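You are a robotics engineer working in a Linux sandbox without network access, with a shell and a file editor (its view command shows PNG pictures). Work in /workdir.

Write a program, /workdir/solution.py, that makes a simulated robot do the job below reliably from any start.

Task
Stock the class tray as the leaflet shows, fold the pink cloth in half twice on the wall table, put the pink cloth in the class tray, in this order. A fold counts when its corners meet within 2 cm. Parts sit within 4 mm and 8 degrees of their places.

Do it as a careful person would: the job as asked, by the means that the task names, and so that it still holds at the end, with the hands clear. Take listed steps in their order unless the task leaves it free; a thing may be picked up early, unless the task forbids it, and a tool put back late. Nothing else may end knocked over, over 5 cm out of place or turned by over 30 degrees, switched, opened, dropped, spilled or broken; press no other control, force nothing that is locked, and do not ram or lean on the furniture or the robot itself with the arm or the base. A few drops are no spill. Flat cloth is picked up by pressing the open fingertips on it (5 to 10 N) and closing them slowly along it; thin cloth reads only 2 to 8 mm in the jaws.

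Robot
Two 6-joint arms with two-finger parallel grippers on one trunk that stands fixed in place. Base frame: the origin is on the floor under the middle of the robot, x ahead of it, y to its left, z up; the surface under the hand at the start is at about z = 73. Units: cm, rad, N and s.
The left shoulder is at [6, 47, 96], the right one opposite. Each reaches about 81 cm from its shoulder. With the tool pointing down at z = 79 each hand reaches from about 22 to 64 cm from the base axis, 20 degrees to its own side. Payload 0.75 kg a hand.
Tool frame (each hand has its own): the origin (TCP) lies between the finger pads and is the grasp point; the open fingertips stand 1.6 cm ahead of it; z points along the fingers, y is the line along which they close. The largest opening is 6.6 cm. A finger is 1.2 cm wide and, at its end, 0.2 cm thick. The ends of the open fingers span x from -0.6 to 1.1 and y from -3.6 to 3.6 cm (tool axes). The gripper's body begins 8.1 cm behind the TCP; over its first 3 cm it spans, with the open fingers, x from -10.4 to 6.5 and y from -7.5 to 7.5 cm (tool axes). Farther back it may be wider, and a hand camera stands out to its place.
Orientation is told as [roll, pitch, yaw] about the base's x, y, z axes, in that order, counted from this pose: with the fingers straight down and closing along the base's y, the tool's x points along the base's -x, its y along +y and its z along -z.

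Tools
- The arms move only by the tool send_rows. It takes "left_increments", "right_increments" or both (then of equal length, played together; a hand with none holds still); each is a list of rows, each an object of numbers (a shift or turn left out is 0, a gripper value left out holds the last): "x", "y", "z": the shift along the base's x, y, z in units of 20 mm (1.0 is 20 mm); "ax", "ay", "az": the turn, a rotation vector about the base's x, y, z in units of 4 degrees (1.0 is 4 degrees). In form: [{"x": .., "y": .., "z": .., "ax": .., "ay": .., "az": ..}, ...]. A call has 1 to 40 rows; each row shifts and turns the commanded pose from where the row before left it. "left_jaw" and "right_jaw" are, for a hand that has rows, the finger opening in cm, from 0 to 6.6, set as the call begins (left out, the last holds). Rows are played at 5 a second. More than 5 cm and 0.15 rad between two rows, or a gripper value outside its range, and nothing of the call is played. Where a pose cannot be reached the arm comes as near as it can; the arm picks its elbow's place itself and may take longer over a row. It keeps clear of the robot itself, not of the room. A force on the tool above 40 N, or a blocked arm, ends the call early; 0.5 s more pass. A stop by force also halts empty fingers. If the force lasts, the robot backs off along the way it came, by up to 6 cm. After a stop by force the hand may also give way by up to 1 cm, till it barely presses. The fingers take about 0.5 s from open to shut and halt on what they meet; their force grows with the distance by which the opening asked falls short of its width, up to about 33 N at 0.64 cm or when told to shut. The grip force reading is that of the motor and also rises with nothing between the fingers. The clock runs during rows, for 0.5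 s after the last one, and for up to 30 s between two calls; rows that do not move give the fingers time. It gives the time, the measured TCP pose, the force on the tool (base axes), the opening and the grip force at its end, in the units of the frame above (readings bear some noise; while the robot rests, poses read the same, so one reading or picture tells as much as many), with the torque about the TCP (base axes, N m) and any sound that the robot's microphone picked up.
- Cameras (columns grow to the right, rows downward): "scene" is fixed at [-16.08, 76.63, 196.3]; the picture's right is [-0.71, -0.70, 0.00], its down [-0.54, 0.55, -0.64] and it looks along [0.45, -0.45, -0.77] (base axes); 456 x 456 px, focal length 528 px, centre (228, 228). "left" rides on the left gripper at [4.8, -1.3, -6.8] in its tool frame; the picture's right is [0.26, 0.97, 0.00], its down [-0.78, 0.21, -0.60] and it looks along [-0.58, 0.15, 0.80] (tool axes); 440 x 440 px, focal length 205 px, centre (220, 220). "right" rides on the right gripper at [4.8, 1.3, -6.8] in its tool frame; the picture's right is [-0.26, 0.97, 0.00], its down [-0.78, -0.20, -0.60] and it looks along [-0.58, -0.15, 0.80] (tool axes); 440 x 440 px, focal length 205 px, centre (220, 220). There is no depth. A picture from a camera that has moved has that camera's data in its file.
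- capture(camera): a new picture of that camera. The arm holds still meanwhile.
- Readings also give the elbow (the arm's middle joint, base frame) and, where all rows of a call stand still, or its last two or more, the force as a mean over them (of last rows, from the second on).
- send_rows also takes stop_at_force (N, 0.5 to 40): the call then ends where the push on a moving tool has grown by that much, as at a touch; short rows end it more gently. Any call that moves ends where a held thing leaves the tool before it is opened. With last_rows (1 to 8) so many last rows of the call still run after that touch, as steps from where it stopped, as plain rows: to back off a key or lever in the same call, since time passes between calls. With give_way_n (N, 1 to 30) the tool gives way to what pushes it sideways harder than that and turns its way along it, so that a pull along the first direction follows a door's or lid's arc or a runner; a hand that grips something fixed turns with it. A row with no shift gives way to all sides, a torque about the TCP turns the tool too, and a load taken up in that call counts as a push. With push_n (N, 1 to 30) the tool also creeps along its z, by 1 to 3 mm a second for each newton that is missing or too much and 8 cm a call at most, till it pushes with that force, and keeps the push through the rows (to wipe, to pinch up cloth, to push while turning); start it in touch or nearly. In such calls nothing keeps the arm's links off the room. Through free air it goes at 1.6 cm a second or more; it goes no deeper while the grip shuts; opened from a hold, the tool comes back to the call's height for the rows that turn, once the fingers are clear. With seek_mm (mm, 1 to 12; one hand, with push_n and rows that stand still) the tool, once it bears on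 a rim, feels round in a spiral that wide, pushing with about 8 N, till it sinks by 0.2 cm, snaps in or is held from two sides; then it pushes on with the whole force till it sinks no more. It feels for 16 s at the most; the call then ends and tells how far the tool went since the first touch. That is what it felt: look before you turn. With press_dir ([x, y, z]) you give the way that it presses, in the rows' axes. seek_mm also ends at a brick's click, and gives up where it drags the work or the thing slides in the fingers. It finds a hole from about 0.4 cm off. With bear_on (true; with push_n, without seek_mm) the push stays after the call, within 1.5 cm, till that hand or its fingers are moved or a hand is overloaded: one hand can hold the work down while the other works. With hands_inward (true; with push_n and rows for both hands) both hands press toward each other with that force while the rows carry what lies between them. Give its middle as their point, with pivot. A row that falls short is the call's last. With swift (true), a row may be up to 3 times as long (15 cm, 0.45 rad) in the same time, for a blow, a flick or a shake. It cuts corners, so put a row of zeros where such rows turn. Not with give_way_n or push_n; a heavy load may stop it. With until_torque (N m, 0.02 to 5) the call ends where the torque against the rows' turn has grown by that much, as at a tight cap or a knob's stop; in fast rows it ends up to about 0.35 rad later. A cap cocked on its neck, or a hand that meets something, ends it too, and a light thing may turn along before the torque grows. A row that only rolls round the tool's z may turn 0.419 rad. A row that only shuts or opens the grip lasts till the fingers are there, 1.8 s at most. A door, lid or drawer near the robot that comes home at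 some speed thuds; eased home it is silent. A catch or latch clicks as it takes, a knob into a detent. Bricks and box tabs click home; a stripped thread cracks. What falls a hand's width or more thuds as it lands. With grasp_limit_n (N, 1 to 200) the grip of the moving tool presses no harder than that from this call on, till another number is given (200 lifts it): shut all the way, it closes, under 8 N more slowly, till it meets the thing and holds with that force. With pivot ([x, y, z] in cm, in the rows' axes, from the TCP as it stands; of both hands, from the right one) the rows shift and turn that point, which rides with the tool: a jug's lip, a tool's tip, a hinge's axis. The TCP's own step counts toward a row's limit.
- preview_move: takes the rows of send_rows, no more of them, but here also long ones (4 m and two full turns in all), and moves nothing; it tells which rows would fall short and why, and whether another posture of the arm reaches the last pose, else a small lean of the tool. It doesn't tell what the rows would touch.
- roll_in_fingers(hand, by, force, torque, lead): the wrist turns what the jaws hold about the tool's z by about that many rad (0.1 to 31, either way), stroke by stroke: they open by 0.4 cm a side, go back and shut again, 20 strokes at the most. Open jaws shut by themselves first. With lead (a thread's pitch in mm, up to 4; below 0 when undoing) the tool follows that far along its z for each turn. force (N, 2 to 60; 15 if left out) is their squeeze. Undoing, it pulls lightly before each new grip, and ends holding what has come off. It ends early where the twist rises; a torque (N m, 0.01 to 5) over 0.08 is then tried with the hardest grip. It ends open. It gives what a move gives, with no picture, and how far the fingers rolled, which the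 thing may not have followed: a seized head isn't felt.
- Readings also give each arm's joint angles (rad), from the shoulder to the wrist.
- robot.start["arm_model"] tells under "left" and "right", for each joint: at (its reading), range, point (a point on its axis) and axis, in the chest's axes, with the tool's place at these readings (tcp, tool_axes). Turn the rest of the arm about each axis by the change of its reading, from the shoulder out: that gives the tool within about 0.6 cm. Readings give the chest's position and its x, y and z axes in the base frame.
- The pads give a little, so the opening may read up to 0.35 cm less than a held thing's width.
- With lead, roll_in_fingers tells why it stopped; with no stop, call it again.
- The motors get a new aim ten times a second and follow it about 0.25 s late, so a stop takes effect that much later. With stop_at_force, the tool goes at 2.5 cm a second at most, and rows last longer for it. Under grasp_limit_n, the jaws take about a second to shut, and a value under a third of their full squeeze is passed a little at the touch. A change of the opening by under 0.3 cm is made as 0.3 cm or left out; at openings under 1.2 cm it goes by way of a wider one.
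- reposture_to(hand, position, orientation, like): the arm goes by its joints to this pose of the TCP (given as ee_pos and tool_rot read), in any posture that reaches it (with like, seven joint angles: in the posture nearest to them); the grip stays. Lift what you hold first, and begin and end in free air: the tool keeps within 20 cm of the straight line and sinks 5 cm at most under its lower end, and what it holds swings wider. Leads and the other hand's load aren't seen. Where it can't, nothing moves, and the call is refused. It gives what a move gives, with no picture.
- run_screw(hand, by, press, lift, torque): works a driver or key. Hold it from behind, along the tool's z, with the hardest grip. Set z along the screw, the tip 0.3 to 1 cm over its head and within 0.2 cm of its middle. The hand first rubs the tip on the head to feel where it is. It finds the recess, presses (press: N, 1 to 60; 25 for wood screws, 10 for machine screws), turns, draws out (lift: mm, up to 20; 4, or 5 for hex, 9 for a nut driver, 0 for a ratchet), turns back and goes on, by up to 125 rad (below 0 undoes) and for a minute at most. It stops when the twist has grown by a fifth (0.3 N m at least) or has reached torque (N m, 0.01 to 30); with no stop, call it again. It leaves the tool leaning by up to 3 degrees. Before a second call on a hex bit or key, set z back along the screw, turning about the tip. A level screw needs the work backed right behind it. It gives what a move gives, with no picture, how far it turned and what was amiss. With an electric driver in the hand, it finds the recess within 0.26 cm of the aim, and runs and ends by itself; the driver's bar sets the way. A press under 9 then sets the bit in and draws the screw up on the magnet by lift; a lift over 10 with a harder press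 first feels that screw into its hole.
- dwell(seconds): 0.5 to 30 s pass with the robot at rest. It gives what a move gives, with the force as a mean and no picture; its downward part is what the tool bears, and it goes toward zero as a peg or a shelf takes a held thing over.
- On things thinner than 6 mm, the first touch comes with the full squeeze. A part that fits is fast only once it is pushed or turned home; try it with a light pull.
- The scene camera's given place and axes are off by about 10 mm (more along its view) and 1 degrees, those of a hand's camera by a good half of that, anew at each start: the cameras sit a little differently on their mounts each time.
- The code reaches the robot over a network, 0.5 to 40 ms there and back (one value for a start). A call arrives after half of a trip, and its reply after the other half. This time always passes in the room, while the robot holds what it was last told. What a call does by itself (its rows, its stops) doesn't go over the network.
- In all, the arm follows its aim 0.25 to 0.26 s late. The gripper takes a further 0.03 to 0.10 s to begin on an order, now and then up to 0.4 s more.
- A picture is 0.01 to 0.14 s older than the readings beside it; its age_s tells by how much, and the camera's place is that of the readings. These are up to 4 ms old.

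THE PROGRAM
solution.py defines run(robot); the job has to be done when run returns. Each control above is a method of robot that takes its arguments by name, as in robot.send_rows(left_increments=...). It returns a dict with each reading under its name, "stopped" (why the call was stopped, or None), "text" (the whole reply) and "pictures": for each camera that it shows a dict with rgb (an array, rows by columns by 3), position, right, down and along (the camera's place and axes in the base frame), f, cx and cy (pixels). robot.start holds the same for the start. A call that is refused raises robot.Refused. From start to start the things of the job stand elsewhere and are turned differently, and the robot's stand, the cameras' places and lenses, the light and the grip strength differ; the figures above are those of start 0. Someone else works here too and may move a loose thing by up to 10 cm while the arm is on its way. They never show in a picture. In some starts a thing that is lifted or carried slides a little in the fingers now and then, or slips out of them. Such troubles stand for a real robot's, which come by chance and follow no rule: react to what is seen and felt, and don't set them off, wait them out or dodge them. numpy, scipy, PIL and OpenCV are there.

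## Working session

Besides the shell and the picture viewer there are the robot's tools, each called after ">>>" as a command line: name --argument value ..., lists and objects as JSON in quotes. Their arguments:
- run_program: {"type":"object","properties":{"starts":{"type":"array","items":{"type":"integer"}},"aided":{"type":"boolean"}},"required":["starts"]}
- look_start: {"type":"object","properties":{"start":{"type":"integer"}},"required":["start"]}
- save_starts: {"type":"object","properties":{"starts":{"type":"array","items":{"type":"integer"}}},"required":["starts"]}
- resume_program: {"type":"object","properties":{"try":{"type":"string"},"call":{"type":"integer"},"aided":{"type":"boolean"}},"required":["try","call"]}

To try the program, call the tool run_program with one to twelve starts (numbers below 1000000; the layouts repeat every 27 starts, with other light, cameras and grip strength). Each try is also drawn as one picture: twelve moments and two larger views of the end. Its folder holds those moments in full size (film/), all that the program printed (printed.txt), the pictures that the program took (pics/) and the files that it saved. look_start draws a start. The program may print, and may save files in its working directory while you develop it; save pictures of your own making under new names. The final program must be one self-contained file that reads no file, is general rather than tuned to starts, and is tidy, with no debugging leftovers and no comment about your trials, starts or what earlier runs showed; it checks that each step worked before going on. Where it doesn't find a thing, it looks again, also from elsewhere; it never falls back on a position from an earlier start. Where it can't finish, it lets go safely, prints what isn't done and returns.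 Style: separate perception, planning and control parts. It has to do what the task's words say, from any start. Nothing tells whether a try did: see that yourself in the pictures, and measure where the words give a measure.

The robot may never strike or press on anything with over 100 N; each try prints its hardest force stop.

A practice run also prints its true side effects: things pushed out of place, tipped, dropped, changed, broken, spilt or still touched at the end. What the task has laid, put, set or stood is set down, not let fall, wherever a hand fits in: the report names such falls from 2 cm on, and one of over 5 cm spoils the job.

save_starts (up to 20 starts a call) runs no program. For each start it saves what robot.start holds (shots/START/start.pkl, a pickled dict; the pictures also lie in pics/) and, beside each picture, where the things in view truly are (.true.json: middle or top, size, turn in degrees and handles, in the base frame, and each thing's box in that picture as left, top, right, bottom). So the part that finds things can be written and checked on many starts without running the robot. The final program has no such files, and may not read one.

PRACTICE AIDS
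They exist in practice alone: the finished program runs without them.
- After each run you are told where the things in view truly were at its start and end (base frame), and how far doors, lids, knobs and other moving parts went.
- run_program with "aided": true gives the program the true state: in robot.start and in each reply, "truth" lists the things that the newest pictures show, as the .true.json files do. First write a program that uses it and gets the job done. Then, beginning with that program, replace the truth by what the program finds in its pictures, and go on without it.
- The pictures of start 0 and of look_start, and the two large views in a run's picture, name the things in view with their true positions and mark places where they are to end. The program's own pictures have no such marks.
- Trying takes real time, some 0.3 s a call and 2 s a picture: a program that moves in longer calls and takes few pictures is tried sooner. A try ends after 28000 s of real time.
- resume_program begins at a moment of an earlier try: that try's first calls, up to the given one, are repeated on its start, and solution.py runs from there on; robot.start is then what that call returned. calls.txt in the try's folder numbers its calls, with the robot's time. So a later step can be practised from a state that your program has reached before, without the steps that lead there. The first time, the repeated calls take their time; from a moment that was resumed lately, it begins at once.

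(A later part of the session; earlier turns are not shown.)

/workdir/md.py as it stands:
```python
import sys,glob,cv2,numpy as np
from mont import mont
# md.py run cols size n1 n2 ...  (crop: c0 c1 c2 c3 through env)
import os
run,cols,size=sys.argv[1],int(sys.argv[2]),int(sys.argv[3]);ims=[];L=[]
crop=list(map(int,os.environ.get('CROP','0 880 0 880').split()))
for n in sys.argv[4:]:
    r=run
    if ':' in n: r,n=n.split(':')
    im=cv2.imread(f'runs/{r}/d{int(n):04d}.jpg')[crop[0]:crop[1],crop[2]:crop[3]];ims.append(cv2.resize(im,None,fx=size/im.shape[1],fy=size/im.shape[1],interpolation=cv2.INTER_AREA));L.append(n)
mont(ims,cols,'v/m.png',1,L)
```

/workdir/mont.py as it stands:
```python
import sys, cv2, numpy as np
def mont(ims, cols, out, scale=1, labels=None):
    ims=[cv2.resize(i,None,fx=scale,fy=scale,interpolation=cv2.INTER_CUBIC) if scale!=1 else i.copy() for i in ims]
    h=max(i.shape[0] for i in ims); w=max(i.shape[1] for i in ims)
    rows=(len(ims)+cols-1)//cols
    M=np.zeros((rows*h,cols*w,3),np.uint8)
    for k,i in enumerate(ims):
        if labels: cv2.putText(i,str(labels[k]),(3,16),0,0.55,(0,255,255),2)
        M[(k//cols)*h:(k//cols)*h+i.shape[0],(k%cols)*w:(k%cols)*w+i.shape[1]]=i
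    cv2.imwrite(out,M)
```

>>> run_program --starts '[277,280,290,293,295,306,304,283,286,291]' --aided true

```text
start 277: the program ran to its end; ended at 314 s after 214 calls; force stops 0; side effects: none; picture: runs/078_start277/film.png
truly, at the start (base frame, cm): class tray middle [54.5, -26.6, 76.4], turned -91.0 degrees; ribbon spool middle [42.5, 40.8, 74.5], turned -165.0 degrees; ribbon spool middle [68.8, 44.6, 73.9], turned -164.0 degrees; ribbon spool middle [32.8, 49.5, 74.5], turned 48.0 degrees; ribbon spool middle [31.1, 57.0, 73.9], turned -33.0 degrees; ribbon spool middle [52.8, 47.0, 74.5], turned -5.0 degrees; stamen tube middle [53.0, 30.0, 76.4], turned -48.0 degrees; stamen tube middle [38.2, 56.5, 76.4], turned -63.0 degrees; stamen tube middle [51.9, 41.3, 77.0], turned -133.0 degrees; stamen tube middle [69.1, 54.2, 76.4], turned -60.0 degrees; tint pot middle [43.8, 56.1, 75.1], turned -10.0 degrees; tint pot middle [46.5, 31.4, 74.3], turned 5.0 degrees; pink cloth middle [42.4, 10.4, 73.1], its own corners [[28.1, 26.6, 73.1], [28.8, -6.6, 73.1], [56.5, -5.4, 73.1], [56.0, 26.7, 73.1]], 98% lying open; wall table top [51.0, 10.0, 73.0], turned -90.0 degrees; class tray top [48.8, -26.5, 73.5], turned -91.0 degrees; parts board middle [47.2, 44.5, 74.1], turned -90.0 degrees
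truly, at the end (base frame, cm): class tray middle [54.5, -26.6, 76.4], turned -91.0 degrees; ribbon spool middle [42.5, 40.8, 74.5], turned -165.0 degrees; ribbon spool middle [68.8, 44.6, 73.9], turned -164.0 degrees; ribbon spool middle [32.8, 49.5, 74.5], turned 48.0 degrees; ribbon spool middle [31.1, 57.0, 73.9], turned -33.0 degrees; ribbon spool middle [52.8, 47.0, 74.5], turned -5.0 degrees; stamen tube middle [53.0, 30.0, 76.4], turned -48.0 degrees; stamen tube middle [38.2, 56.5, 76.4], turned -63.0 degrees; stamen tube middle [51.9, 41.3, 77.0], turned -133.0 degrees; stamen tube middle [69.1, 54.2, 76.4], turned -60.0 degrees; tint pot middle [43.8, 56.1, 75.1], turned -10.0 degrees; tint pot middle [46.5, 31.4, 74.3], turned 5.0 degrees; pink cloth middle [47.6, -27.2, 73.7], its own corners [[53.4, -18.5, 73.7], [53.1, -18.5, 73.6], [53.2, -19.1, 73.6], [53.3, -18.9, 73.8]], 26% lying open; wall table top [51.0, 10.0, 73.0], turned -90.0 degrees; class tray top [48.8, -26.5, 73.5], turned -91.0 degrees; parts board middle [47.2, 44.5, 74.1], turned -90.0 degrees

start 280: the program ran to its end; ended at 313 s after 209 calls; force stops 0; side effects: none; picture: runs/078_start280/film.png
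truly, at the start (base frame, cm): class tray middle [57.0, -39.4, 76.4], turned -90.0 degrees; ribbon spool middle [35.7, 25.1, 74.3], turned 1.0 degrees; ribbon spool middle [47.2, 17.1, 73.9], turned -57.0 degrees; ribbon spool middle [34.9, 35.7, 74.2], turned -27.0 degrees; ribbon spool middle [56.9, 21.9, 74.5], turned 44.0 degrees; ribbon spool middle [59.4, 30.6, 74.5], turned 50.0 degrees; stamen tube middle [71.1, 26.8, 73.8], turned 89.0 degrees; stamen tube middle [64.2, 14.1, 76.4], turned -87.0 degrees; stamen tube middle [37.3, 41.8, 76.4], turned 129.0 degrees; stamen tube middle [75.1, 33.4, 76.4], turned -65.0 degrees; tint pot middle [41.9, 33.0, 75.7], turned -7.0 degrees; tint pot middle [50.6, 31.7, 75.7], turned -15.0 degrees; pink cloth middle [50.6, -5.6, 73.1], its own corners [[38.4, 12.2, 73.1], [35.0, -20.8, 73.1], [62.6, -23.0, 73.1], [66.1, 8.9, 73.1]], 99% lying open; wall table top [56.0, -5.0, 73.0], turned -90.0 degrees; class tray top [51.3, -39.4, 73.5], turned -90.0 degrees; parts board middle [52.2, 29.5, 74.1], turned -90.0 degrees
truly, at the end (base frame, cm): class tray middle [57.0, -39.4, 76.4], turned -90.0 degrees; ribbon spool middle [35.7, 25.1, 74.3], turned 1.0 degrees; ribbon spool middle [47.4, 17.6, 73.9], turned -54.0 degrees; ribbon spool middle [34.9, 35.7, 74.2], turned -27.0 degrees; ribbon spool middle [56.9, 21.9, 74.5], turned 44.0 degrees; ribbon spool middle [59.4, 30.6, 74.5], turned 50.0 degrees; stamen tube middle [71.1, 26.8, 73.8], turned 89.0 degrees; stamen tube middle [64.2, 14.1, 76.4], turned -87.0 degrees; stamen tube middle [37.3, 41.8, 76.4], turned 129.0 degrees; stamen tube middle [75.1, 33.4, 76.4], turned -65.0 degrees; tint pot middle [41.9, 33.0, 75.7], turned -7.0 degrees; tint pot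 middle [50.6, 31.7, 75.7], turned -15.0 degrees; pink cloth middle [50.0, -38.0, 73.8], its own corners [[54.5, -28.5, 73.8], [54.5, -28.6, 73.7], [54.8, -29.1, 73.6], [55.0, -29.3, 73.8]], 26% lying open; wall table top [56.0, -5.0, 73.0], turned -90.0 degrees; class tray top [51.3, -39.4, 73.5], turned -90.0 degrees; parts board middle [52.2, 29.5, 74.1], turned -90.0 degrees

start 290: the program ran to its end; ended at 323 s after 212 calls; force stops 0; side effects: none; picture: runs/078_start290/film.png
truly, at the start (base frame, cm): class tray middle [53.2, -34.8, 76.4], turned -93.0 degrees; ribbon spool middle [34.8, 26.1, 74.2], turned 153.0 degrees; ribbon spool middle [48.9, 35.2, 74.5], turned 79.0 degrees; ribbon spool middle [39.2, 42.6, 74.5], turned 102.0 degrees; ribbon spool middle [73.6, 44.1, 73.9], turned 168.0 degrees; ribbon spool middle [47.8, 23.9, 74.3], turned -23.0 degrees; stamen tube middle [72.7, 36.9, 76.4], turned -61.0 degrees; stamen tube middle [71.1, 33.3, 73.8], turned -91.0 degrees; stamen tube middle [73.7, 26.7, 76.4], turned -142.0 degrees; stamen tube middle [55.3, 46.6, 76.4], turned 119.0 degrees; tint pot middle [47.0, 47.8, 75.1], turned -88.0 degrees; tint pot middle [62.1, 46.7, 74.3], turned -178.0 degrees; pink cloth middle [48.7, -1.6, 73.1], its own corners [[37.5, 16.9, 73.1], [32.3, -15.9, 73.1], [59.7, -19.7, 73.1], [64.9, 12.0, 73.1]], 99% lying open; wall table top [56.0, 0.0, 73.0], turned -90.0 degrees; class tray top [47.5, -34.5, 73.5], turned -93.0 degrees; parts board middle [52.2, 34.5, 74.1], turned -90.0 degrees
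truly, at the end (base frame, cm): class tray middle [53.2, -34.8, 76.4], turned -93.0 degrees; ribbon spool middle [34.8, 26.1, 74.2], turned 154.0 degrees; ribbon spool middle [39.2, 42.7, 74.5], turned 102.0 degrees; ribbon spool middle [73.6, 44.1, 73.9], turned 168.0 degrees; ribbon spool middle [47.9, 24.0, 74.3], turned -22.0 degrees; stamen tube middle [72.7, 36.9, 76.4], turned -61.0 degrees; stamen tube middle [71.1, 33.3, 73.8], turned -91.0 degrees; stamen tube middle [73.7, 26.7, 76.4], turned -142.0 degrees; stamen tube middle [55.3, 46.6, 76.4], turned 119.0 degrees; tint pot middle [47.0, 47.8, 75.1], turned -88.0 degrees; tint pot middle [62.1, 46.7, 74.3], turned -178.0 degrees; pink cloth middle [46.3, -34.9, 73.8], its own corners [[52.0, -26.2, 73.7], [52.8, -26.8, 73.7], [53.1, -27.6, 73.6], [52.3, -26.5, 73.8]], 27% lying open; wall table top [56.0, 0.0, 73.0], turned -90.0 degrees; class tray top [47.5, -34.5, 73.5], turned -93.0 degrees; parts board middle [52.2, 34.6, 74.1], turned -90.0 degrees; leaflet middle [72.3, 1.6, 87.7], turned -89.0 degrees

start 293: the program ran to its end; ended at 322 s after 219 calls; force stops 0; side effects: none; picture: runs/078_start293/film.png
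truly, at the start (base frame, cm): class tray middle [55.7, -20.7, 76.4], turned -91.0 degrees; ribbon spool middle [69.5, 57.5, 74.3], turned 158.0 degrees; ribbon spool middle [49.0, 54.2, 74.5], turned 179.0 degrees; ribbon spool middle [42.8, 47.9, 74.5], turned 98.0 degrees; ribbon spool middle [74.3, 46.3, 73.9], turned -63.0 degrees; ribbon spool middle [35.3, 39.9, 74.2], turned -149.0 degrees; stamen tube middle [62.2, 34.5, 76.4], turned 38.0 degrees; stamen tube middle [55.9, 35.6, 76.4], turned -157.0 degrees; stamen tube middle [50.5, 36.3, 76.4], turned -178.0 degrees; stamen tube middle [57.7, 48.9, 77.0], turned 56.0 degrees; tint pot middle [38.9, 63.0, 75.1], turned -73.0 degrees; tint pot middle [43.8, 35.3, 75.1], turned -28.0 degrees; pink cloth middle [51.1, 11.5, 73.1], its own corners [[37.4, 28.2, 73.1], [36.9, -5.0, 73.1], [64.6, -4.8, 73.1], [65.2, 27.3, 73.1]], 100% lying open; wall table top [56.1, 15.0, 73.0], turned -90.0 degrees; class tray top [49.9, -20.6, 73.5], turned -91.0 degrees; parts board middle [52.9, 49.6, 74.1], turned -91.0 degrees
truly, at the end (base frame, cm): class tray middle [55.7, -20.7, 76.4], turned -91.0 degrees; ribbon spool middle [69.5, 57.5, 74.3], turned 158.0 degrees; ribbon spool middle [49.0, 54.2, 74.5], turned 179.0 degrees; ribbon spool middle [42.8, 47.9, 74.5], turned 98.0 degrees; ribbon spool middle [74.3, 46.3, 73.9], turned -63.0 degrees; ribbon spool middle [35.3, 39.9, 74.2], turned -149.0 degrees; stamen tube middle [62.2, 34.5, 76.4], turned 38.0 degrees; stamen tube middle [55.9, 35.6, 76.4], turned -157.0 degrees; stamen tube middle [50.5, 36.3, 76.4], turned -178.0 degrees; stamen tube middle [57.7, 48.9, 77.0], turned 56.0 degrees; tint pot middle [38.9, 63.0, 75.1], turned -73.0 degrees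; tint pot middle [43.8, 35.3, 75.1], turned -28.0 degrees; pink cloth middle [49.2, -19.9, 73.7], its own corners [[55.2, -11.5, 73.8], [55.8, -11.9, 73.7], [55.4, -12.2, 73.6], [55.3, -11.9, 73.8]], 26% lying open; wall table top [56.1, 15.0, 73.0], turned -90.0 degrees; class tray top [49.9, -20.6, 73.5], turned -91.0 degrees; parts board middle [52.9, 49.6, 74.1], turned -91.0 degrees

start 295: the program ran to its end; ended at 310 s after 205 calls; force stops 0; side effects: none; picture: runs/078_start295/film.png
truly, at the start (base frame, cm): class tray middle [55.2, -39.7, 76.4], turned 82.0 degrees; ribbon spool middle [52.3, 19.5, 74.4], turned 72.0 degrees; ribbon spool middle [34.2, 30.0, 74.5], turned -138.0 degrees; ribbon spool middle [69.3, 24.6, 73.9], turned -137.0 degrees; ribbon spool middle [54.1, 29.6, 74.5], turned -49.0 degrees; ribbon spool middle [36.1, 37.9, 74.5], turned 73.0 degrees; stamen tube middle [43.1, 31.1, 77.0], turned 43.0 degrees; stamen tube middle [64.7, 42.3, 76.4], turned 96.0 degrees; stamen tube middle [71.6, 30.6, 76.4], turned -115.0 degrees; stamen tube middle [52.7, 38.8, 77.0], turned 120.0 degrees; tint pot middle [69.7, 37.6, 75.1], turned 103.0 degrees; tint pot middle [46.1, 36.6, 75.7], turned -96.0 degrees; pink cloth middle [45.7, -3.5, 73.1], its own corners [[31.8, 13.0, 73.1], [31.7, -20.2, 73.1], [59.4, -19.6, 73.1], [59.6, 12.5, 73.1]], 98% lying open; wall table top [51.0, -5.0, 73.0], turned -90.0 degrees; class tray top [60.9, -40.5, 73.5], turned 82.0 degrees; leaflet middle [67.0, -2.7, 87.7], turned -92.0 degrees
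truly, at the end (base frame, cm): class tray middle [55.2, -39.8, 76.4], turned 82.0 degrees; ribbon spool middle [52.3, 19.6, 74.4], turned 72.0 degrees; ribbon spool middle [34.2, 30.0, 74.5], turned -138.0 degrees; ribbon spool middle [69.3, 24.6, 73.9], turned -137.0 degrees; ribbon spool middle [54.1, 29.6, 74.5], turned -49.0 degrees; ribbon spool middle [36.1, 37.9, 74.5], turned 73.0 degrees; stamen tube middle [43.1, 31.1, 77.0], turned 43.0 degrees; stamen tube middle [64.7, 42.3, 76.4], turned 96.0 degrees; stamen tube middle [71.6, 30.6, 76.4], turned -115.0 degrees; stamen tube middle [52.7, 38.8, 77.0], turned 120.0 degrees; tint pot middle [69.7, 37.6, 75.1], turned 103.0 degrees; tint pot middle [46.1, 36.6, 75.7], turned -96.0 degrees; pink cloth middle [60.9, -38.2, 74.1], its own corners [[62.1, -29.6, 75.3], [62.4, -29.7, 75.2], [62.2, -29.6, 74.5], [65.6, -31.2, 74.2]], 19% lying open; wall table top [51.0, -5.0, 73.0], turned -90.0 degrees; class tray top [60.9, -40.5, 73.5], turned 82.0 degrees; parts board middle [47.2, 29.5, 74.1], turned -90.0 degrees

start 306: the program ran to its end; ended at 324 s after 215 calls; force stops 0; side effects: none; picture: runs/078_start306/film.png
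truly, at the start (base frame, cm): class tray middle [55.5, -29.2, 76.4], turned -89.0 degrees; ribbon spool middle [43.2, 26.3, 73.9], turned 86.0 degrees; ribbon spool middle [48.1, 45.2, 74.5], turned -62.0 degrees; ribbon spool middle [38.8, 32.4, 74.5], turned 3.0 degrees; ribbon spool middle [58.2, 37.9, 74.5], turned -66.0 degrees; ribbon spool middle [57.0, 47.8, 74.5], turned -164.0 degrees; stamen tube middle [77.0, 37.8, 76.4], turned -11.0 degrees; stamen tube middle [65.8, 31.2, 77.0], turned 8.0 degrees; stamen tube middle [37.0, 51.1, 76.4], turned 142.0 degrees; stamen tube middle [72.3, 34.2, 76.4], turned 17.0 degrees; tint pot middle [61.3, 30.8, 75.7], turned -177.0 degrees; tint pot middle [70.4, 52.3, 75.1], turned -5.0 degrees; pink cloth middle [46.6, 1.2, 73.1], its own corners [[32.8, 17.8, 73.1], [32.5, -15.4, 73.1], [60.2, -15.0, 73.1], [60.6, 17.1, 73.1]], 99% lying open; wall table top [56.0, 5.0, 73.0], turned -90.0 degrees; class tray top [49.8, -29.3, 73.5], turned -89.0 degrees; leaflet middle [73.2, 7.2, 87.7], turned -89.0 degrees
truly, at the end (base frame, cm): class tray middle [55.5, -29.2, 76.4], turned -89.0 degrees; ribbon spool middle [48.1, 45.2, 74.5], turned -62.0 degrees; ribbon spool middle [38.8, 32.4, 74.5], turned 3.0 degrees; ribbon spool middle [58.2, 37.9, 74.5], turned -66.0 degrees; ribbon spool middle [57.0, 47.8, 74.5], turned -164.0 degrees; stamen tube middle [77.0, 37.8, 76.4], turned -11.0 degrees; stamen tube middle [65.8, 31.2, 77.0], turned 8.0 degrees; stamen tube middle [37.0, 51.1, 76.4], turned 142.0 degrees; stamen tube middle [72.3, 34.2, 76.4], turned 17.0 degrees; tint pot middle [61.3, 30.8, 75.7], turned -177.0 degrees; tint pot middle [70.4, 52.3, 75.1], turned -5.0 degrees; pink cloth middle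 [48.9, -28.6, 73.8], its own corners [[54.1, -19.7, 73.7], [53.9, -19.6, 73.7], [53.9, -20.1, 73.6], [55.2, -20.5, 73.7]], 27% lying open; wall table top [56.0, 5.0, 73.0], turned -90.0 degrees; class tray top [49.8, -29.3, 73.5], turned -89.0 degrees; parts board middle [52.2, 39.5, 74.1], turned -90.0 degrees; leaflet middle [73.2, 7.2, 87.7], turned -89.0 degrees

start 304: the program ran to its end; ended at 501 s after 337 calls; force stops 0; side effects: none; picture: runs/078_start304/film.png
truly, at the start (base frame, cm): class tray middle [54.5, -26.6, 76.4], turned -91.0 degrees; ribbon spool middle [42.5, 40.8, 74.5], turned -165.0 degrees; ribbon spool middle [68.8, 44.6, 73.9], turned -164.0 degrees; ribbon spool middle [32.8, 49.5, 74.5], turned 48.0 degrees; ribbon spool middle [31.1, 57.0, 73.9], turned -33.0 degrees; ribbon spool middle [52.8, 47.0, 74.5], turned -5.0 degrees; stamen tube middle [53.0, 30.0, 76.4], turned -48.0 degrees; stamen tube middle [38.2, 56.5, 76.4], turned -63.0 degrees; stamen tube middle [51.9, 41.3, 77.0], turned -133.0 degrees; stamen tube middle [69.1, 54.2, 76.4], turned -60.0 degrees; tint pot middle [43.8, 56.1, 75.1], turned -10.0 degrees; tint pot middle [46.5, 31.4, 74.3], turned 5.0 degrees; pink cloth middle [42.4, 10.4, 73.1], its own corners [[28.1, 26.6, 73.1], [28.8, -6.6, 73.1], [56.5, -5.4, 73.1], [56.0, 26.7, 73.1]], 98% lying open; wall table top [51.0, 10.0, 73.0], turned -90.0 degrees; class tray top [48.8, -26.5, 73.5], turned -91.0 degrees; parts board middle [47.2, 44.5, 74.1], turned -90.0 degrees
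truly, at the end (base frame, cm): class tray middle [54.5, -26.6, 76.4], turned -91.0 degrees; ribbon spool middle [42.5, 40.8, 74.5], turned -165.0 degrees; ribbon spool middle [68.8, 44.6, 73.9], turned -164.0 degrees; ribbon spool middle [32.8, 49.5, 74.5], turned 48.0 degrees; ribbon spool middle [31.1, 57.0, 73.9], turned -33.0 degrees; ribbon spool middle [52.8, 47.0, 74.5], turned -5.0 degrees; stamen tube middle [53.0, 30.0, 76.4], turned -48.0 degrees; stamen tube middle [38.2, 56.5, 76.4], turned -63.0 degrees; stamen tube middle [51.9, 41.3, 77.0], turned -133.0 degrees; stamen tube middle [69.1, 54.2, 76.4], turned -60.0 degrees; tint pot middle [43.8, 56.1, 75.1], turned -10.0 degrees; tint pot middle [46.6, 31.6, 74.3], turned 2.0 degrees; pink cloth middle [47.8, -27.0, 73.8], its own corners [[53.4, -18.2, 73.7], [53.9, -18.6, 73.6], [51.4, -18.9, 73.6], [53.5, -18.7, 73.8]], 26% lying open; wall table top [51.0, 10.0, 73.0], turned -90.0 degrees; class tray top [48.8, -26.6, 73.5], turned -91.0 degrees; parts board middle [47.2, 44.5, 74.1], turned -90.0 degrees

start 283: the program ran to its end; ended at 320 s after 214 calls; force stops 0; side effects: none; picture: runs/078_start283/film.png
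truly, at the start (base frame, cm): class tray middle [49.9, -35.0, 76.4], turned -93.0 degrees; ribbon spool middle [53.2, 26.9, 74.5], turned -4.0 degrees; ribbon spool middle [38.9, 22.3, 73.9], turned 3.0 degrees; ribbon spool middle [31.1, 46.6, 73.9], turned 155.0 degrees; ribbon spool middle [31.3, 27.0, 74.4], turned 111.0 degrees; ribbon spool middle [33.9, 35.4, 74.5], turned -179.0 degrees; stamen tube middle [39.1, 35.0, 77.0], turned 158.0 degrees; stamen tube middle [41.8, 42.7, 77.0], turned -175.0 degrees; stamen tube middle [48.2, 41.3, 77.0], turned -66.0 degrees; stamen tube middle [67.5, 32.2, 76.4], turned -86.0 degrees; tint pot middle [69.3, 43.6, 75.1], turned -131.0 degrees; tint pot middle [65.2, 29.0, 74.3], turned 94.0 degrees; pink cloth middle [42.9, -2.8, 73.1], its own corners [[29.1, 13.9, 73.1], [28.8, -19.3, 73.1], [56.5, -19.0, 73.1], [56.9, 13.1, 73.1]], 100% lying open; wall table top [51.0, 0.0, 73.0], turned -90.0 degrees; class tray top [44.1, -34.6, 73.5], turned -93.0 degrees; parts board middle [47.2, 34.5, 74.1], turned -90.0 degrees
truly, at the end (base frame, cm): class tray middle [49.9, -35.0, 76.4], turned -93.0 degrees; ribbon spool middle [38.9, 22.3, 73.9], turned 3.0 degrees; ribbon spool middle [31.1, 46.6, 73.9], turned 155.0 degrees; ribbon spool middle [31.3, 27.0, 74.4], turned 111.0 degrees; ribbon spool middle [33.9, 35.4, 74.5], turned -179.0 degrees; stamen tube middle [39.1, 35.0, 77.0], turned 158.0 degrees; stamen tube middle [41.8, 42.7, 77.0], turned -175.0 degrees; stamen tube middle [48.2, 41.3, 77.0], turned -66.0 degrees; stamen tube middle [67.5, 32.2, 76.4], turned -86.0 degrees; tint pot middle [69.3, 43.6, 75.1], turned -131.0 degrees; tint pot middle [65.2, 29.0, 74.3], turned 94.0 degrees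; pink cloth middle [43.3, -33.0, 73.8], its own corners [[50.0, -24.9, 73.8], [50.2, -24.9, 73.7], [49.3, -25.5, 73.6], [50.8, -26.4, 73.7]], 27% lying open; wall table top [51.0, 0.0, 73.0], turned -90.0 degrees; class tray top [44.1, -34.6, 73.5], turned -93.0 degrees; parts board middle [47.2, 34.5, 74.1], turned -90.0 degrees; leaflet middle [68.0, 2.1, 87.7], turned -91.0 degrees

start 286: the program ran to its end; ended at 316 s after 209 calls; force stops 0; side effects: none; picture: runs/078_start286/film.png
truly, at the start (base frame, cm): class tray middle [54.7, -30.2, 76.4], turned -84.0 degrees; ribbon spool middle [47.4, 28.6, 74.3], turned 96.0 degrees; ribbon spool middle [46.2, 50.7, 74.2], turned 176.0 degrees; ribbon spool middle [49.9, 43.1, 74.5], turned -139.0 degrees; ribbon spool middle [72.7, 38.7, 73.9], turned 131.0 degrees; ribbon spool middle [39.8, 32.8, 74.5], turned 40.0 degrees; stamen tube middle [54.1, 26.9, 76.4], turned 55.0 degrees; stamen tube middle [71.2, 45.3, 73.8], turned 74.0 degrees; stamen tube middle [39.3, 26.8, 76.4], turned 87.0 degrees; stamen tube middle [38.4, 52.4, 76.4], turned -7.0 degrees; tint pot middle [52.9, 54.2, 75.1], turned 42.0 degrees; tint pot middle [39.6, 43.6, 75.7], turned 103.0 degrees; pink cloth middle [50.7, 6.5, 73.1], its own corners [[36.8, 23.1, 73.1], [36.7, -10.2, 73.1], [64.4, -9.6, 73.1], [64.6, 22.5, 73.1]], 98% lying open; wall table top [56.0, 5.0, 73.0], turned -90.0 degrees; class tray top [49.0, -30.7, 73.5], turned -84.0 degrees; leaflet middle [72.3, 6.5, 87.7], turned -90.0 degrees
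truly, at the end (base frame, cm): class tray middle [54.7, -30.2, 76.4], turned -84.0 degrees; ribbon spool middle [47.3, 29.1, 74.3], turned 96.0 degrees; ribbon spool middle [46.2, 50.7, 74.2], turned 176.0 degrees; ribbon spool middle [49.9, 43.1, 74.5], turned -139.0 degrees; ribbon spool middle [72.7, 38.7, 73.9], turned 131.0 degrees; ribbon spool middle [39.8, 32.8, 74.5], turned 40.0 degrees; stamen tube middle [54.1, 26.9, 76.4], turned 55.0 degrees; stamen tube middle [71.2, 45.3, 73.8], turned 74.0 degrees; stamen tube middle [39.3, 23.6, 73.9], turned 164.0 degrees; stamen tube middle [38.4, 52.4, 76.4], turned -7.0 degrees; tint pot middle [52.9, 54.2, 75.1], turned 42.0 degrees; tint pot middle [39.6, 43.6, 75.7], turned 103.0 degrees; pink cloth middle [48.2, -31.2, 73.7], its own corners [[53.2, -22.1, 73.7], [53.4, -22.2, 73.7], [53.6, -23.0, 73.6], [53.6, -22.5, 73.8]], 26% lying open; wall table top [56.0, 5.0, 73.0], turned -90.0 degrees; class tray top [49.0, -30.7, 73.5], turned -84.0 degrees; parts board middle [52.2, 39.5, 74.1], turned -90.0 degrees

start 291: the program ran to its end; ended at 313 s after 213 calls; force stops 0; side effects: none; picture: runs/078_start291/film.png
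truly, at the start (base frame, cm): class tray middle [46.9, -35.1, 76.4], turned -93.0 degrees; ribbon spool middle [43.5, 44.2, 74.5], turned -116.0 degrees; ribbon spool middle [33.1, 39.2, 74.5], turned -145.0 degrees; ribbon spool middle [42.4, 27.8, 74.5], turned 129.0 degrees; ribbon spool middle [30.4, 47.1, 73.9], turned 1.0 degrees; ribbon spool middle [52.9, 35.0, 74.5], turned 77.0 degrees; stamen tube middle [32.2, 28.6, 77.0], turned 81.0 degrees; stamen tube middle [70.7, 38.6, 76.4], turned -105.0 degrees; stamen tube middle [67.0, 29.3, 76.4], turned 47.0 degrees; stamen tube middle [53.0, 40.2, 77.0], turned 66.0 degrees; tint pot middle [68.0, 34.2, 75.1], turned 178.0 degrees; tint pot middle [53.1, 46.5, 75.1], turned 90.0 degrees; pink cloth middle [44.2, 4.1, 73.1], its own corners [[28.7, 19.2, 73.1], [32.0, -13.9, 73.1], [59.5, -10.6, 73.1], [56.4, 21.4, 73.1]], 99% lying open; wall table top [51.0, 0.0, 73.0], turned -90.0 degrees; class tray top [41.1, -34.8, 73.5], turned -93.0 degrees; leaflet middle [68.6, 0.8, 87.7], turned -91.0 degrees
truly, at the end (base frame, cm): class tray middle [46.9, -35.1, 76.4], turned -93.0 degrees; ribbon spool middle [43.5, 44.8, 74.5], turned -118.0 degrees; ribbon spool middle [33.0, 40.1, 74.5], turned -146.0 degrees; ribbon spool middle [41.9, 28.5, 74.5], turned 127.0 degrees; ribbon spool middle [30.4, 47.1, 73.9], turned 1.0 degrees; ribbon spool middle [52.7, 35.3, 74.5], turned 75.0 degrees; stamen tube middle [32.1, 27.5, 74.4], turned 16.0 degrees; stamen tube middle [70.7, 38.6, 76.4], turned -105.0 degrees; stamen tube middle [67.0, 29.3, 76.4], turned 47.0 degrees; stamen tube middle [52.9, 40.5, 77.0], turned 64.0 degrees; tint pot middle [68.0, 34.2, 75.1], turned 178.0 degrees; tint pot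 middle [53.1, 46.5, 75.1], turned 90.0 degrees; pink cloth middle [40.5, -35.1, 73.8], its own corners [[46.6, -28.0, 73.8], [46.6, -25.8, 73.9], [46.5, -26.3, 73.6], [46.5, -28.3, 73.9]], 27% lying open; wall table top [51.0, 0.0, 73.0], turned -90.0 degrees; class tray top [41.1, -34.8, 73.5], turned -93.0 degrees; parts board middle [46.9, 35.0, 74.1], turned -92.0 degrees
```

```bash
cd /workdir && python t47.py 078; grep -E "^P pinch|grab|  scoop|STOP" runs/078_start*/out.txt | cut -c15-140
```

```text
078_277  1 hang [ 12.6  12.7  12.8  12.7] strip [-0.2  0.3] x [ 0.9  0.1  0.8] y [-0.2  0.6 -0.2] 1.1 tray [ 0.4  0.4 -0.2] [ 0.1 -0.2 -0.1] 0.6 0.27
078_280  1 hang [ 12.7  12.8  12.5  12.4] strip [ 0.1  0.3] x [ 0.4  0.6  1.2] y [ 0.0  1.2  0.2] 1.3 tray [ 0.8  0.7  0.2] [-0.5 -0.5 -0.2] 0.9 0.43
078_283  1 hang [ 12.9  13.1  12.8  12.6] strip [ 1.3  1.4] x [-0.2 -0.2 -0.5] y [ 1.3  2.1  0.6] 2.1 tray [ 1.5  1.5  0.9] [-0.8 -0.6 -1.5] 1.7 0.18
078_286  1 hang [ 12.5  12.7  12.6  12.5] strip [-0.5  0.9] x [ 0.8 -0.2  0.5] y [-0.4  0.4 -0.6] 1.3 tray [ 0.4  0.3 -0.5] [-0.4 -0.2  0.0] 1.0 0.23
078_290  1 hang [ 12.2  12.3  12.7  12.5] strip [-0.4  0.3] x [ 0.3  0.0 -0.1] y [-0.3  0.1 -0.2] 0.5 tray [ 0.3 -0.3 -1.1] [-0.3  0.5  0.8] 1.8 0.26
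078_291  1 hang [ 12.4  12.5  12.6  12.4] strip [ 0.0  0.1] x [ 0.7  0.4  1.7] y [ 0.1  0.3  0.0] 1.7 tray [ 0.3  2.5  2.0] [ 0.1  0.1  0.0] 2.5 0.23
078_293  1 hang [ 12.4  12.4  13.0  12.8] strip [-0.4  0.8] x [ 0.6  0.3  0.8] y [-0.2  0.6  0.0] 0.9 tray [ 0.4  0.0 -0.3] [-0.1  0.5  0.1] 0.7 0.40
078_295  1 hang [ 13.0  13.0  12.5  12.2] strip [ 0.3  1.6] x [ 0.1  0.5  1.1] y [ 0.2  1.0 -0.2] 1.3 tray [ 1.6  1.5  1.6] [-3.5 -3.2 -3.4] 3.8 0.15 lie wholly in the tray's big compartment
078_304  3 hang [ 12.7  12.7  12.8  12.5] strip [-0.2  0.1] x [ 0.9  0.3  0.9] y [-0.1  0.6 -0.1] 0.9 tray [ 0.5  0.1 -0.2] [-0.1  0.4 -2.1] 2.5 0.34
078_306  1 hang [ 12.3  12.5  12.4  12.3] strip [-0.4  1.2] x [ 0.5  0.9  1.3] y [-0.3  0.1 -0.3] 1.3 tray [ 0.8  0.9  0.4] [-1.1 -1.3 -1.3] 1.6 0.42
277/out.txt:  grab [(array([0.64, 0.42, 0.02]), 0.2, 0), (array([ 0.15, -0.05,  0.18]), 0.2, 0)]
277/out.txt:P pinch 3.20 [ 2.2 -0.9  1.9 -1.2]
277/out.txt:  scoop 0
280/out.txt:  grab [(array([0.09, 0.13, 0.2 ]), 0.19, 0), (array([-0.04, -0.39, -0.08]), 0.19, 0)]
280/out.txt:P pinch 3.20 [ 1.7 -1.4  1.5 -1.8]
280/out.txt:  scoop 0
283/out.txt:  grab [(array([0.2 , 0.4 , 0.52]), 0.22, 0), (array([ 0.1 , -0.37,  0.37]), 0.21, 0)]
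283/out.txt:P pinch 3.20 [ 2.  -1.2  1.6 -1.9]
283/out.txt:  scoop 0
286/out.txt:  grab [(array([0.08, 0.32, 0.14]), 0.21, 0), (array([ 0.12, -0.18,  0.12]), 0.23, 0)]
286/out.txt:P pinch 3.20 [ 1.5 -1.6  1.7 -1.3]
286/out.txt:  scoop 0
290/out.txt:  grab [(array([ 0.04,  0.29, -0.25]), 0.19, 0), (array([ 0.34, -0.5 ,  0.11]), 0.22, 0)]
290/out.txt:P pinch 3.20 [ 1.6 -1.6  1.9 -1.3]
290/out.txt:  scoop 0
291/out.txt:  grab [(array([ 0.27,  0.51, -0.05]), 0.22, 0), (array([ 0.21, -0.16, -0.1 ]), 0.2, 0)]
291/out.txt:P pinch 3.20 [ 1.7 -1.4  1.8 -1.4]
291/out.txt:  scoop 0
293/out.txt:  grab [(array([ 0.42,  0.12, -0.24]), 0.23, 0), (array([ 0.09, -0.42,  0.48]), 0.21, 0)]
293/out.txt:P pinch 3.20 [ 1.6 -1.2  1.7 -1.7]
293/out.txt:  scoop 0
295/out.txt:  grab [(array([0.14, 0.28, 0.14]), 0.36, 0), (array([ 0.31, -0.27, -0.15]), 0.18, 0)]
295/out.txt:P pinch 3.20 [ 1.5 -1.4  1.9 -1.5]
295/out.txt:  scoop 0
304/out.txt:  grab [(array([0.16, 0.28, 0.17]), 0.0, 0), (array([-0.37, -0.13,  0.11]), 0.21, 0)]
304/out.txt:P pinch 3.20 [ 2.4 -1.2  0.8 -2.1]
304/out.txt:  grab [(array([0.66, 0.18, 0.18]), 0.52, 0), (array([-0.03,  0.02,  0.09]), 0.18, 0)]
304/out.txt:P pinch 3.20 [ 1.4 -0.3  1.2 -1.7]
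304/out.txt:STOP 190 stopped in row 3 (left hand): the held thing left the tool; the commanded pose is now the measured one
304/out.txt:  grab [(array([0.48, 0.34, 0.2 ]), 0.21, 0), (array([ 0.08, -0.4 ,  0.09]), 0.23, 0)]
304/out.txt:P pinch 3.20 [ 1.8 -0.6  1.2 -1.3]
304/out.txt:  scoop 0
306/out.txt:  grab [(array([-0.01,  0.52, -0.08]), 0.24, 0), (array([-0.01,  0.19, -0.28]), 0.21, 0)]
306/out.txt:P pinch 3.20 [ 1.5 -1.7  1.1 -1.9]
306/out.txt:  scoop 0
```

```bash
cd /workdir && for s in 291 295 304 290 283 277; do echo "== $s"; sed -n '/DONE fold/,$p' runs/078_start$s/out.txt | grep -E "^P|JAM|stowed|low|under" | cut -c1-170; done; python - <<'E'
import re,subprocess
a=[]
for s in (291,295,304,290,283):
    T=open(f'/workdir/runs/078_start{s}/out.txt').read().split('DONE fold')[1]
    n=[int(x) for x in re.findall(r'\nP (\d+) ',T)];k=re.findall(r'(\d+) packet',T)
    a+=[f'078_start{s}:{x}' for x in n+[k[-1]]]
subprocess.run(['python','md.py','x','5','360',*a],cwd='/workdir')
E
```

```text
== 291
  low [-0.04  0.11  0.17] [ -4.7 -14.7   5.5]
  under [-0.13  0.08 -0.04] [ -7.2 -18.8   5.9]
P 191 under 14.6 8.2 -0.0 | 14.4 8.4 0.8 | 15.6 8.0 0.8 | 13.9 8.1 -0.0 spread 1.9 6.61 tip [3.86 1.5  2.56]
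P 198 spine 14.8 8.2 -0.0 | 14.7 8.4 0.6 | 15.9 8.0 0.7 | 14.1 8.1 -0.0 spread 1.9 0.23 tip [2.8  1.19 1.76]
P 201 stow 4.1 20.3 2.7 | 3.9 20.4 0.7 | 2.8 19.5 1.0 | 4.3 20.8 3.3 spread 3.0 0.23 tip [ 1.48 19.01 17.1 ]
P 203 stow 5.7 7.3 0.4 | 5.7 9.4 0.5 | 5.6 8.9 0.2 | 5.5 7.0 0.5 spread 2.4 0.25 tip [-0.2  -6.19  1.55]
stowed [-12.47  -9.71   1.79  -8.31  -0.32   9.47 -14.44   8.57] 46.6 -28.0 73.8 | 46.6 -25.8 73.9 | 46.5 -26.3 73.6 | 46.5 -28.3 73.9 spread 2.5
== 295
  low [-0.08  0.11  0.15] [ -4.5 -14.8   4.2]
  under [-0.04  0.06 -0.14] [ -6.6 -17.9   5.8]
P 185 under 17.6 5.3 -0.0 | 18.1 6.1 -0.0 | 18.6 4.8 0.3 | 17.5 5.2 -0.1 spread 1.4 6.60 tip [4.   1.31 2.45]
P 192 spine 18.3 5.2 -0.0 | 18.9 5.9 -0.0 | 19.4 4.7 0.3 | 18.2 5.0 -0.1 spread 1.3 0.15 tip [2.82 0.93 1.48]
P 195 stow -0.6 22.0 0.4 | -0.4 21.9 0.5 | -0.3 20.9 0.7 | -1.1 24.9 3.6 spread 5.0 0.12 tip [ 2.63 18.69 17.91]
P 197 stow 1.1 10.9 2.0 | 1.5 10.9 1.9 | 1.3 10.9 1.3 | 4.7 9.4 0.9 spread 4.1 0.15 tip [-0.71 -6.17  1.41]
stowed [ -4.92   6.67 -13.58   4.41  -8.7  -12.68   2.07  -8.66] 62.1 -29.6 75.3 | 62.4 -29.7 75.2 | 62.2 -29.6 74.5 | 65.6 -31.2 74.2 spread 4.0
== 304
  low [-0.11  0.17  0.36] [ -3.1 -13.9   6.6]
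  under [-0.66  0.42  0.33] [ -7.8 -14.7   9. ]
P 315 under 16.4 7.3 -0.0 | 15.9 8.1 -0.0 | 16.5 7.3 0.5 | 15.5 7.5 -0.0 spread 1.1 6.58 tip [3.25 2.03 2.93]
P 322 spine 16.6 7.5 -0.0 | 16.1 8.2 -0.0 | 16.2 7.8 0.4 | 15.7 7.6 -0.0 spread 0.9 0.34 tip [2.82 1.29 1.71]
P 325 stow 3.0 21.8 2.1 | 3.8 21.6 2.5 | 3.3 20.5 2.7 | 3.3 21.8 2.8 spread 1.5 0.34 tip [ 0.68 18.91 17.83]
P 327 stow 5.3 9.1 0.4 | 5.8 8.6 0.3 | 3.3 8.3 0.3 | 5.4 8.6 0.5 spread 2.5 0.34 tip [-0.04 -6.06  1.58]
stowed [-12.66 -10.     1.64  -8.44  -0.6    8.63 -14.79   7.06] 53.4 -18.2 73.7 | 53.9 -18.6 73.6 | 51.4 -18.9 73.6 | 53.5 -18.7 73.8 spread 2.5
== 290
  low [-0.08  0.06  0.02] [ -4.6 -15.    6.3]
  under [-0.11  0.06 -0.  ] [ -7.3 -18.1   6.5]
P 190 under 17.1 5.2 -0.0 | 16.8 5.6 0.1 | 16.7 5.3 0.3 | 16.9 5.5 -0.0 spread 0.5 6.60 tip [3.98 1.13 2.59]
P 197 spine 17.4 5.2 -0.0 | 17.1 5.6 0.1 | 17.0 5.2 0.3 | 17.1 5.5 -0.0 spread 0.5 0.26 tip [3.06 0.72 1.56]
P 200 stow 3.8 20.1 2.0 | 4.6 19.8 2.3 | 5.2 19.1 3.1 | 4.2 20.2 2.3 spread 2.0 0.26 tip [ 1.03 18.96 17.62]
P 202 stow 4.3 7.7 0.2 | 5.1 7.1 0.2 | 5.4 6.3 0.1 | 4.6 7.5 0.2 spread 1.8 0.26 tip [-0.28 -6.16  1.44]
stowed [-13.02  -9.77   1.02  -8.27  -0.36   8.77 -15.21   7.24] 52.0 -26.2 73.7 | 52.8 -26.8 73.7 | 53.1 -27.6 73.6 | 52.3 -26.5 73.8 spread 1.8
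== 283
  low [-0.1   0.32  0.72] [ -6.6 -15.9  10.5]
  under [-1.1  0.9  0.7] [-12.7 -18.   14.4]
P 192 under 15.6 8.4 -0.0 | 15.6 9.3 -0.0 | 15.3 7.8 1.6 | 15.8 7.2 -0.0 spread 2.2 6.57 tip [2.82 2.51 3.3 ]
P 199 spine 17.2 8.9 -0.0 | 17.3 9.7 -0.0 | 17.0 8.2 1.6 | 17.6 7.6 -0.0 spread 2.2 0.18 tip [2.97 1.19 1.88]
P 202 stow 3.6 19.3 -0.1 | 3.7 19.3 -0.1 | 3.8 17.5 2.2 | 5.6 20.0 1.2 spread 3.2 0.17 tip [ 1.22 19.05 17.83]
P 204 stow 6.3 9.8 0.3 | 6.5 9.8 0.2 | 5.6 9.2 0.1 | 7.1 8.3 0.2 spread 1.8 0.18 tip [-0.38 -6.17  1.52]
stowed [-13.74  -7.31   0.64  -7.11   1.05  10.17 -14.05   9.85] 50.0 -24.9 73.8 | 50.2 -24.9 73.7 | 49.3 -25.5 73.6 | 50.8 -26.4 73.7 spread 1.8
== 277
  low [-0.09  0.23  0.39] [ -4.3 -13.8   6.7]
  under [-0.63  0.45  0.36] [ -8.3 -16.3   8.5]
P 192 under 16.5 6.8 -0.0 | 15.7 7.6 -0.0 | 16.4 6.8 0.1 | 15.6 7.0 -0.0 spread 1.1 6.59 tip [3.41 1.7  2.95]
P 199 spine 16.8 6.9 -0.0 | 16.1 7.7 -0.0 | 16.2 7.2 0.3 | 15.9 7.1 -0.0 spread 1.1 0.27 tip [2.89 1.07 1.93]
P 202 stow 3.8 21.3 2.5 | 3.5 21.1 2.5 | 3.6 20.4 3.1 | 3.7 21.3 3.0 spread 1.1 0.27 tip [ 0.58 18.79 17.93]
P 204 stow 5.1 8.7 0.3 | 4.8 8.7 0.2 | 4.9 8.1 0.2 | 5.0 8.4 0.4 spread 0.6 0.23 tip [-0.24 -6.16  1.45]
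stowed [-13.16 -10.1    1.15  -8.78  -0.66   8.44 -14.99   7.08] 53.4 -18.5 73.7 | 53.1 -18.5 73.6 | 53.2 -19.1 73.6 | 53.3 -18.9 73.8 spread 0.6
```

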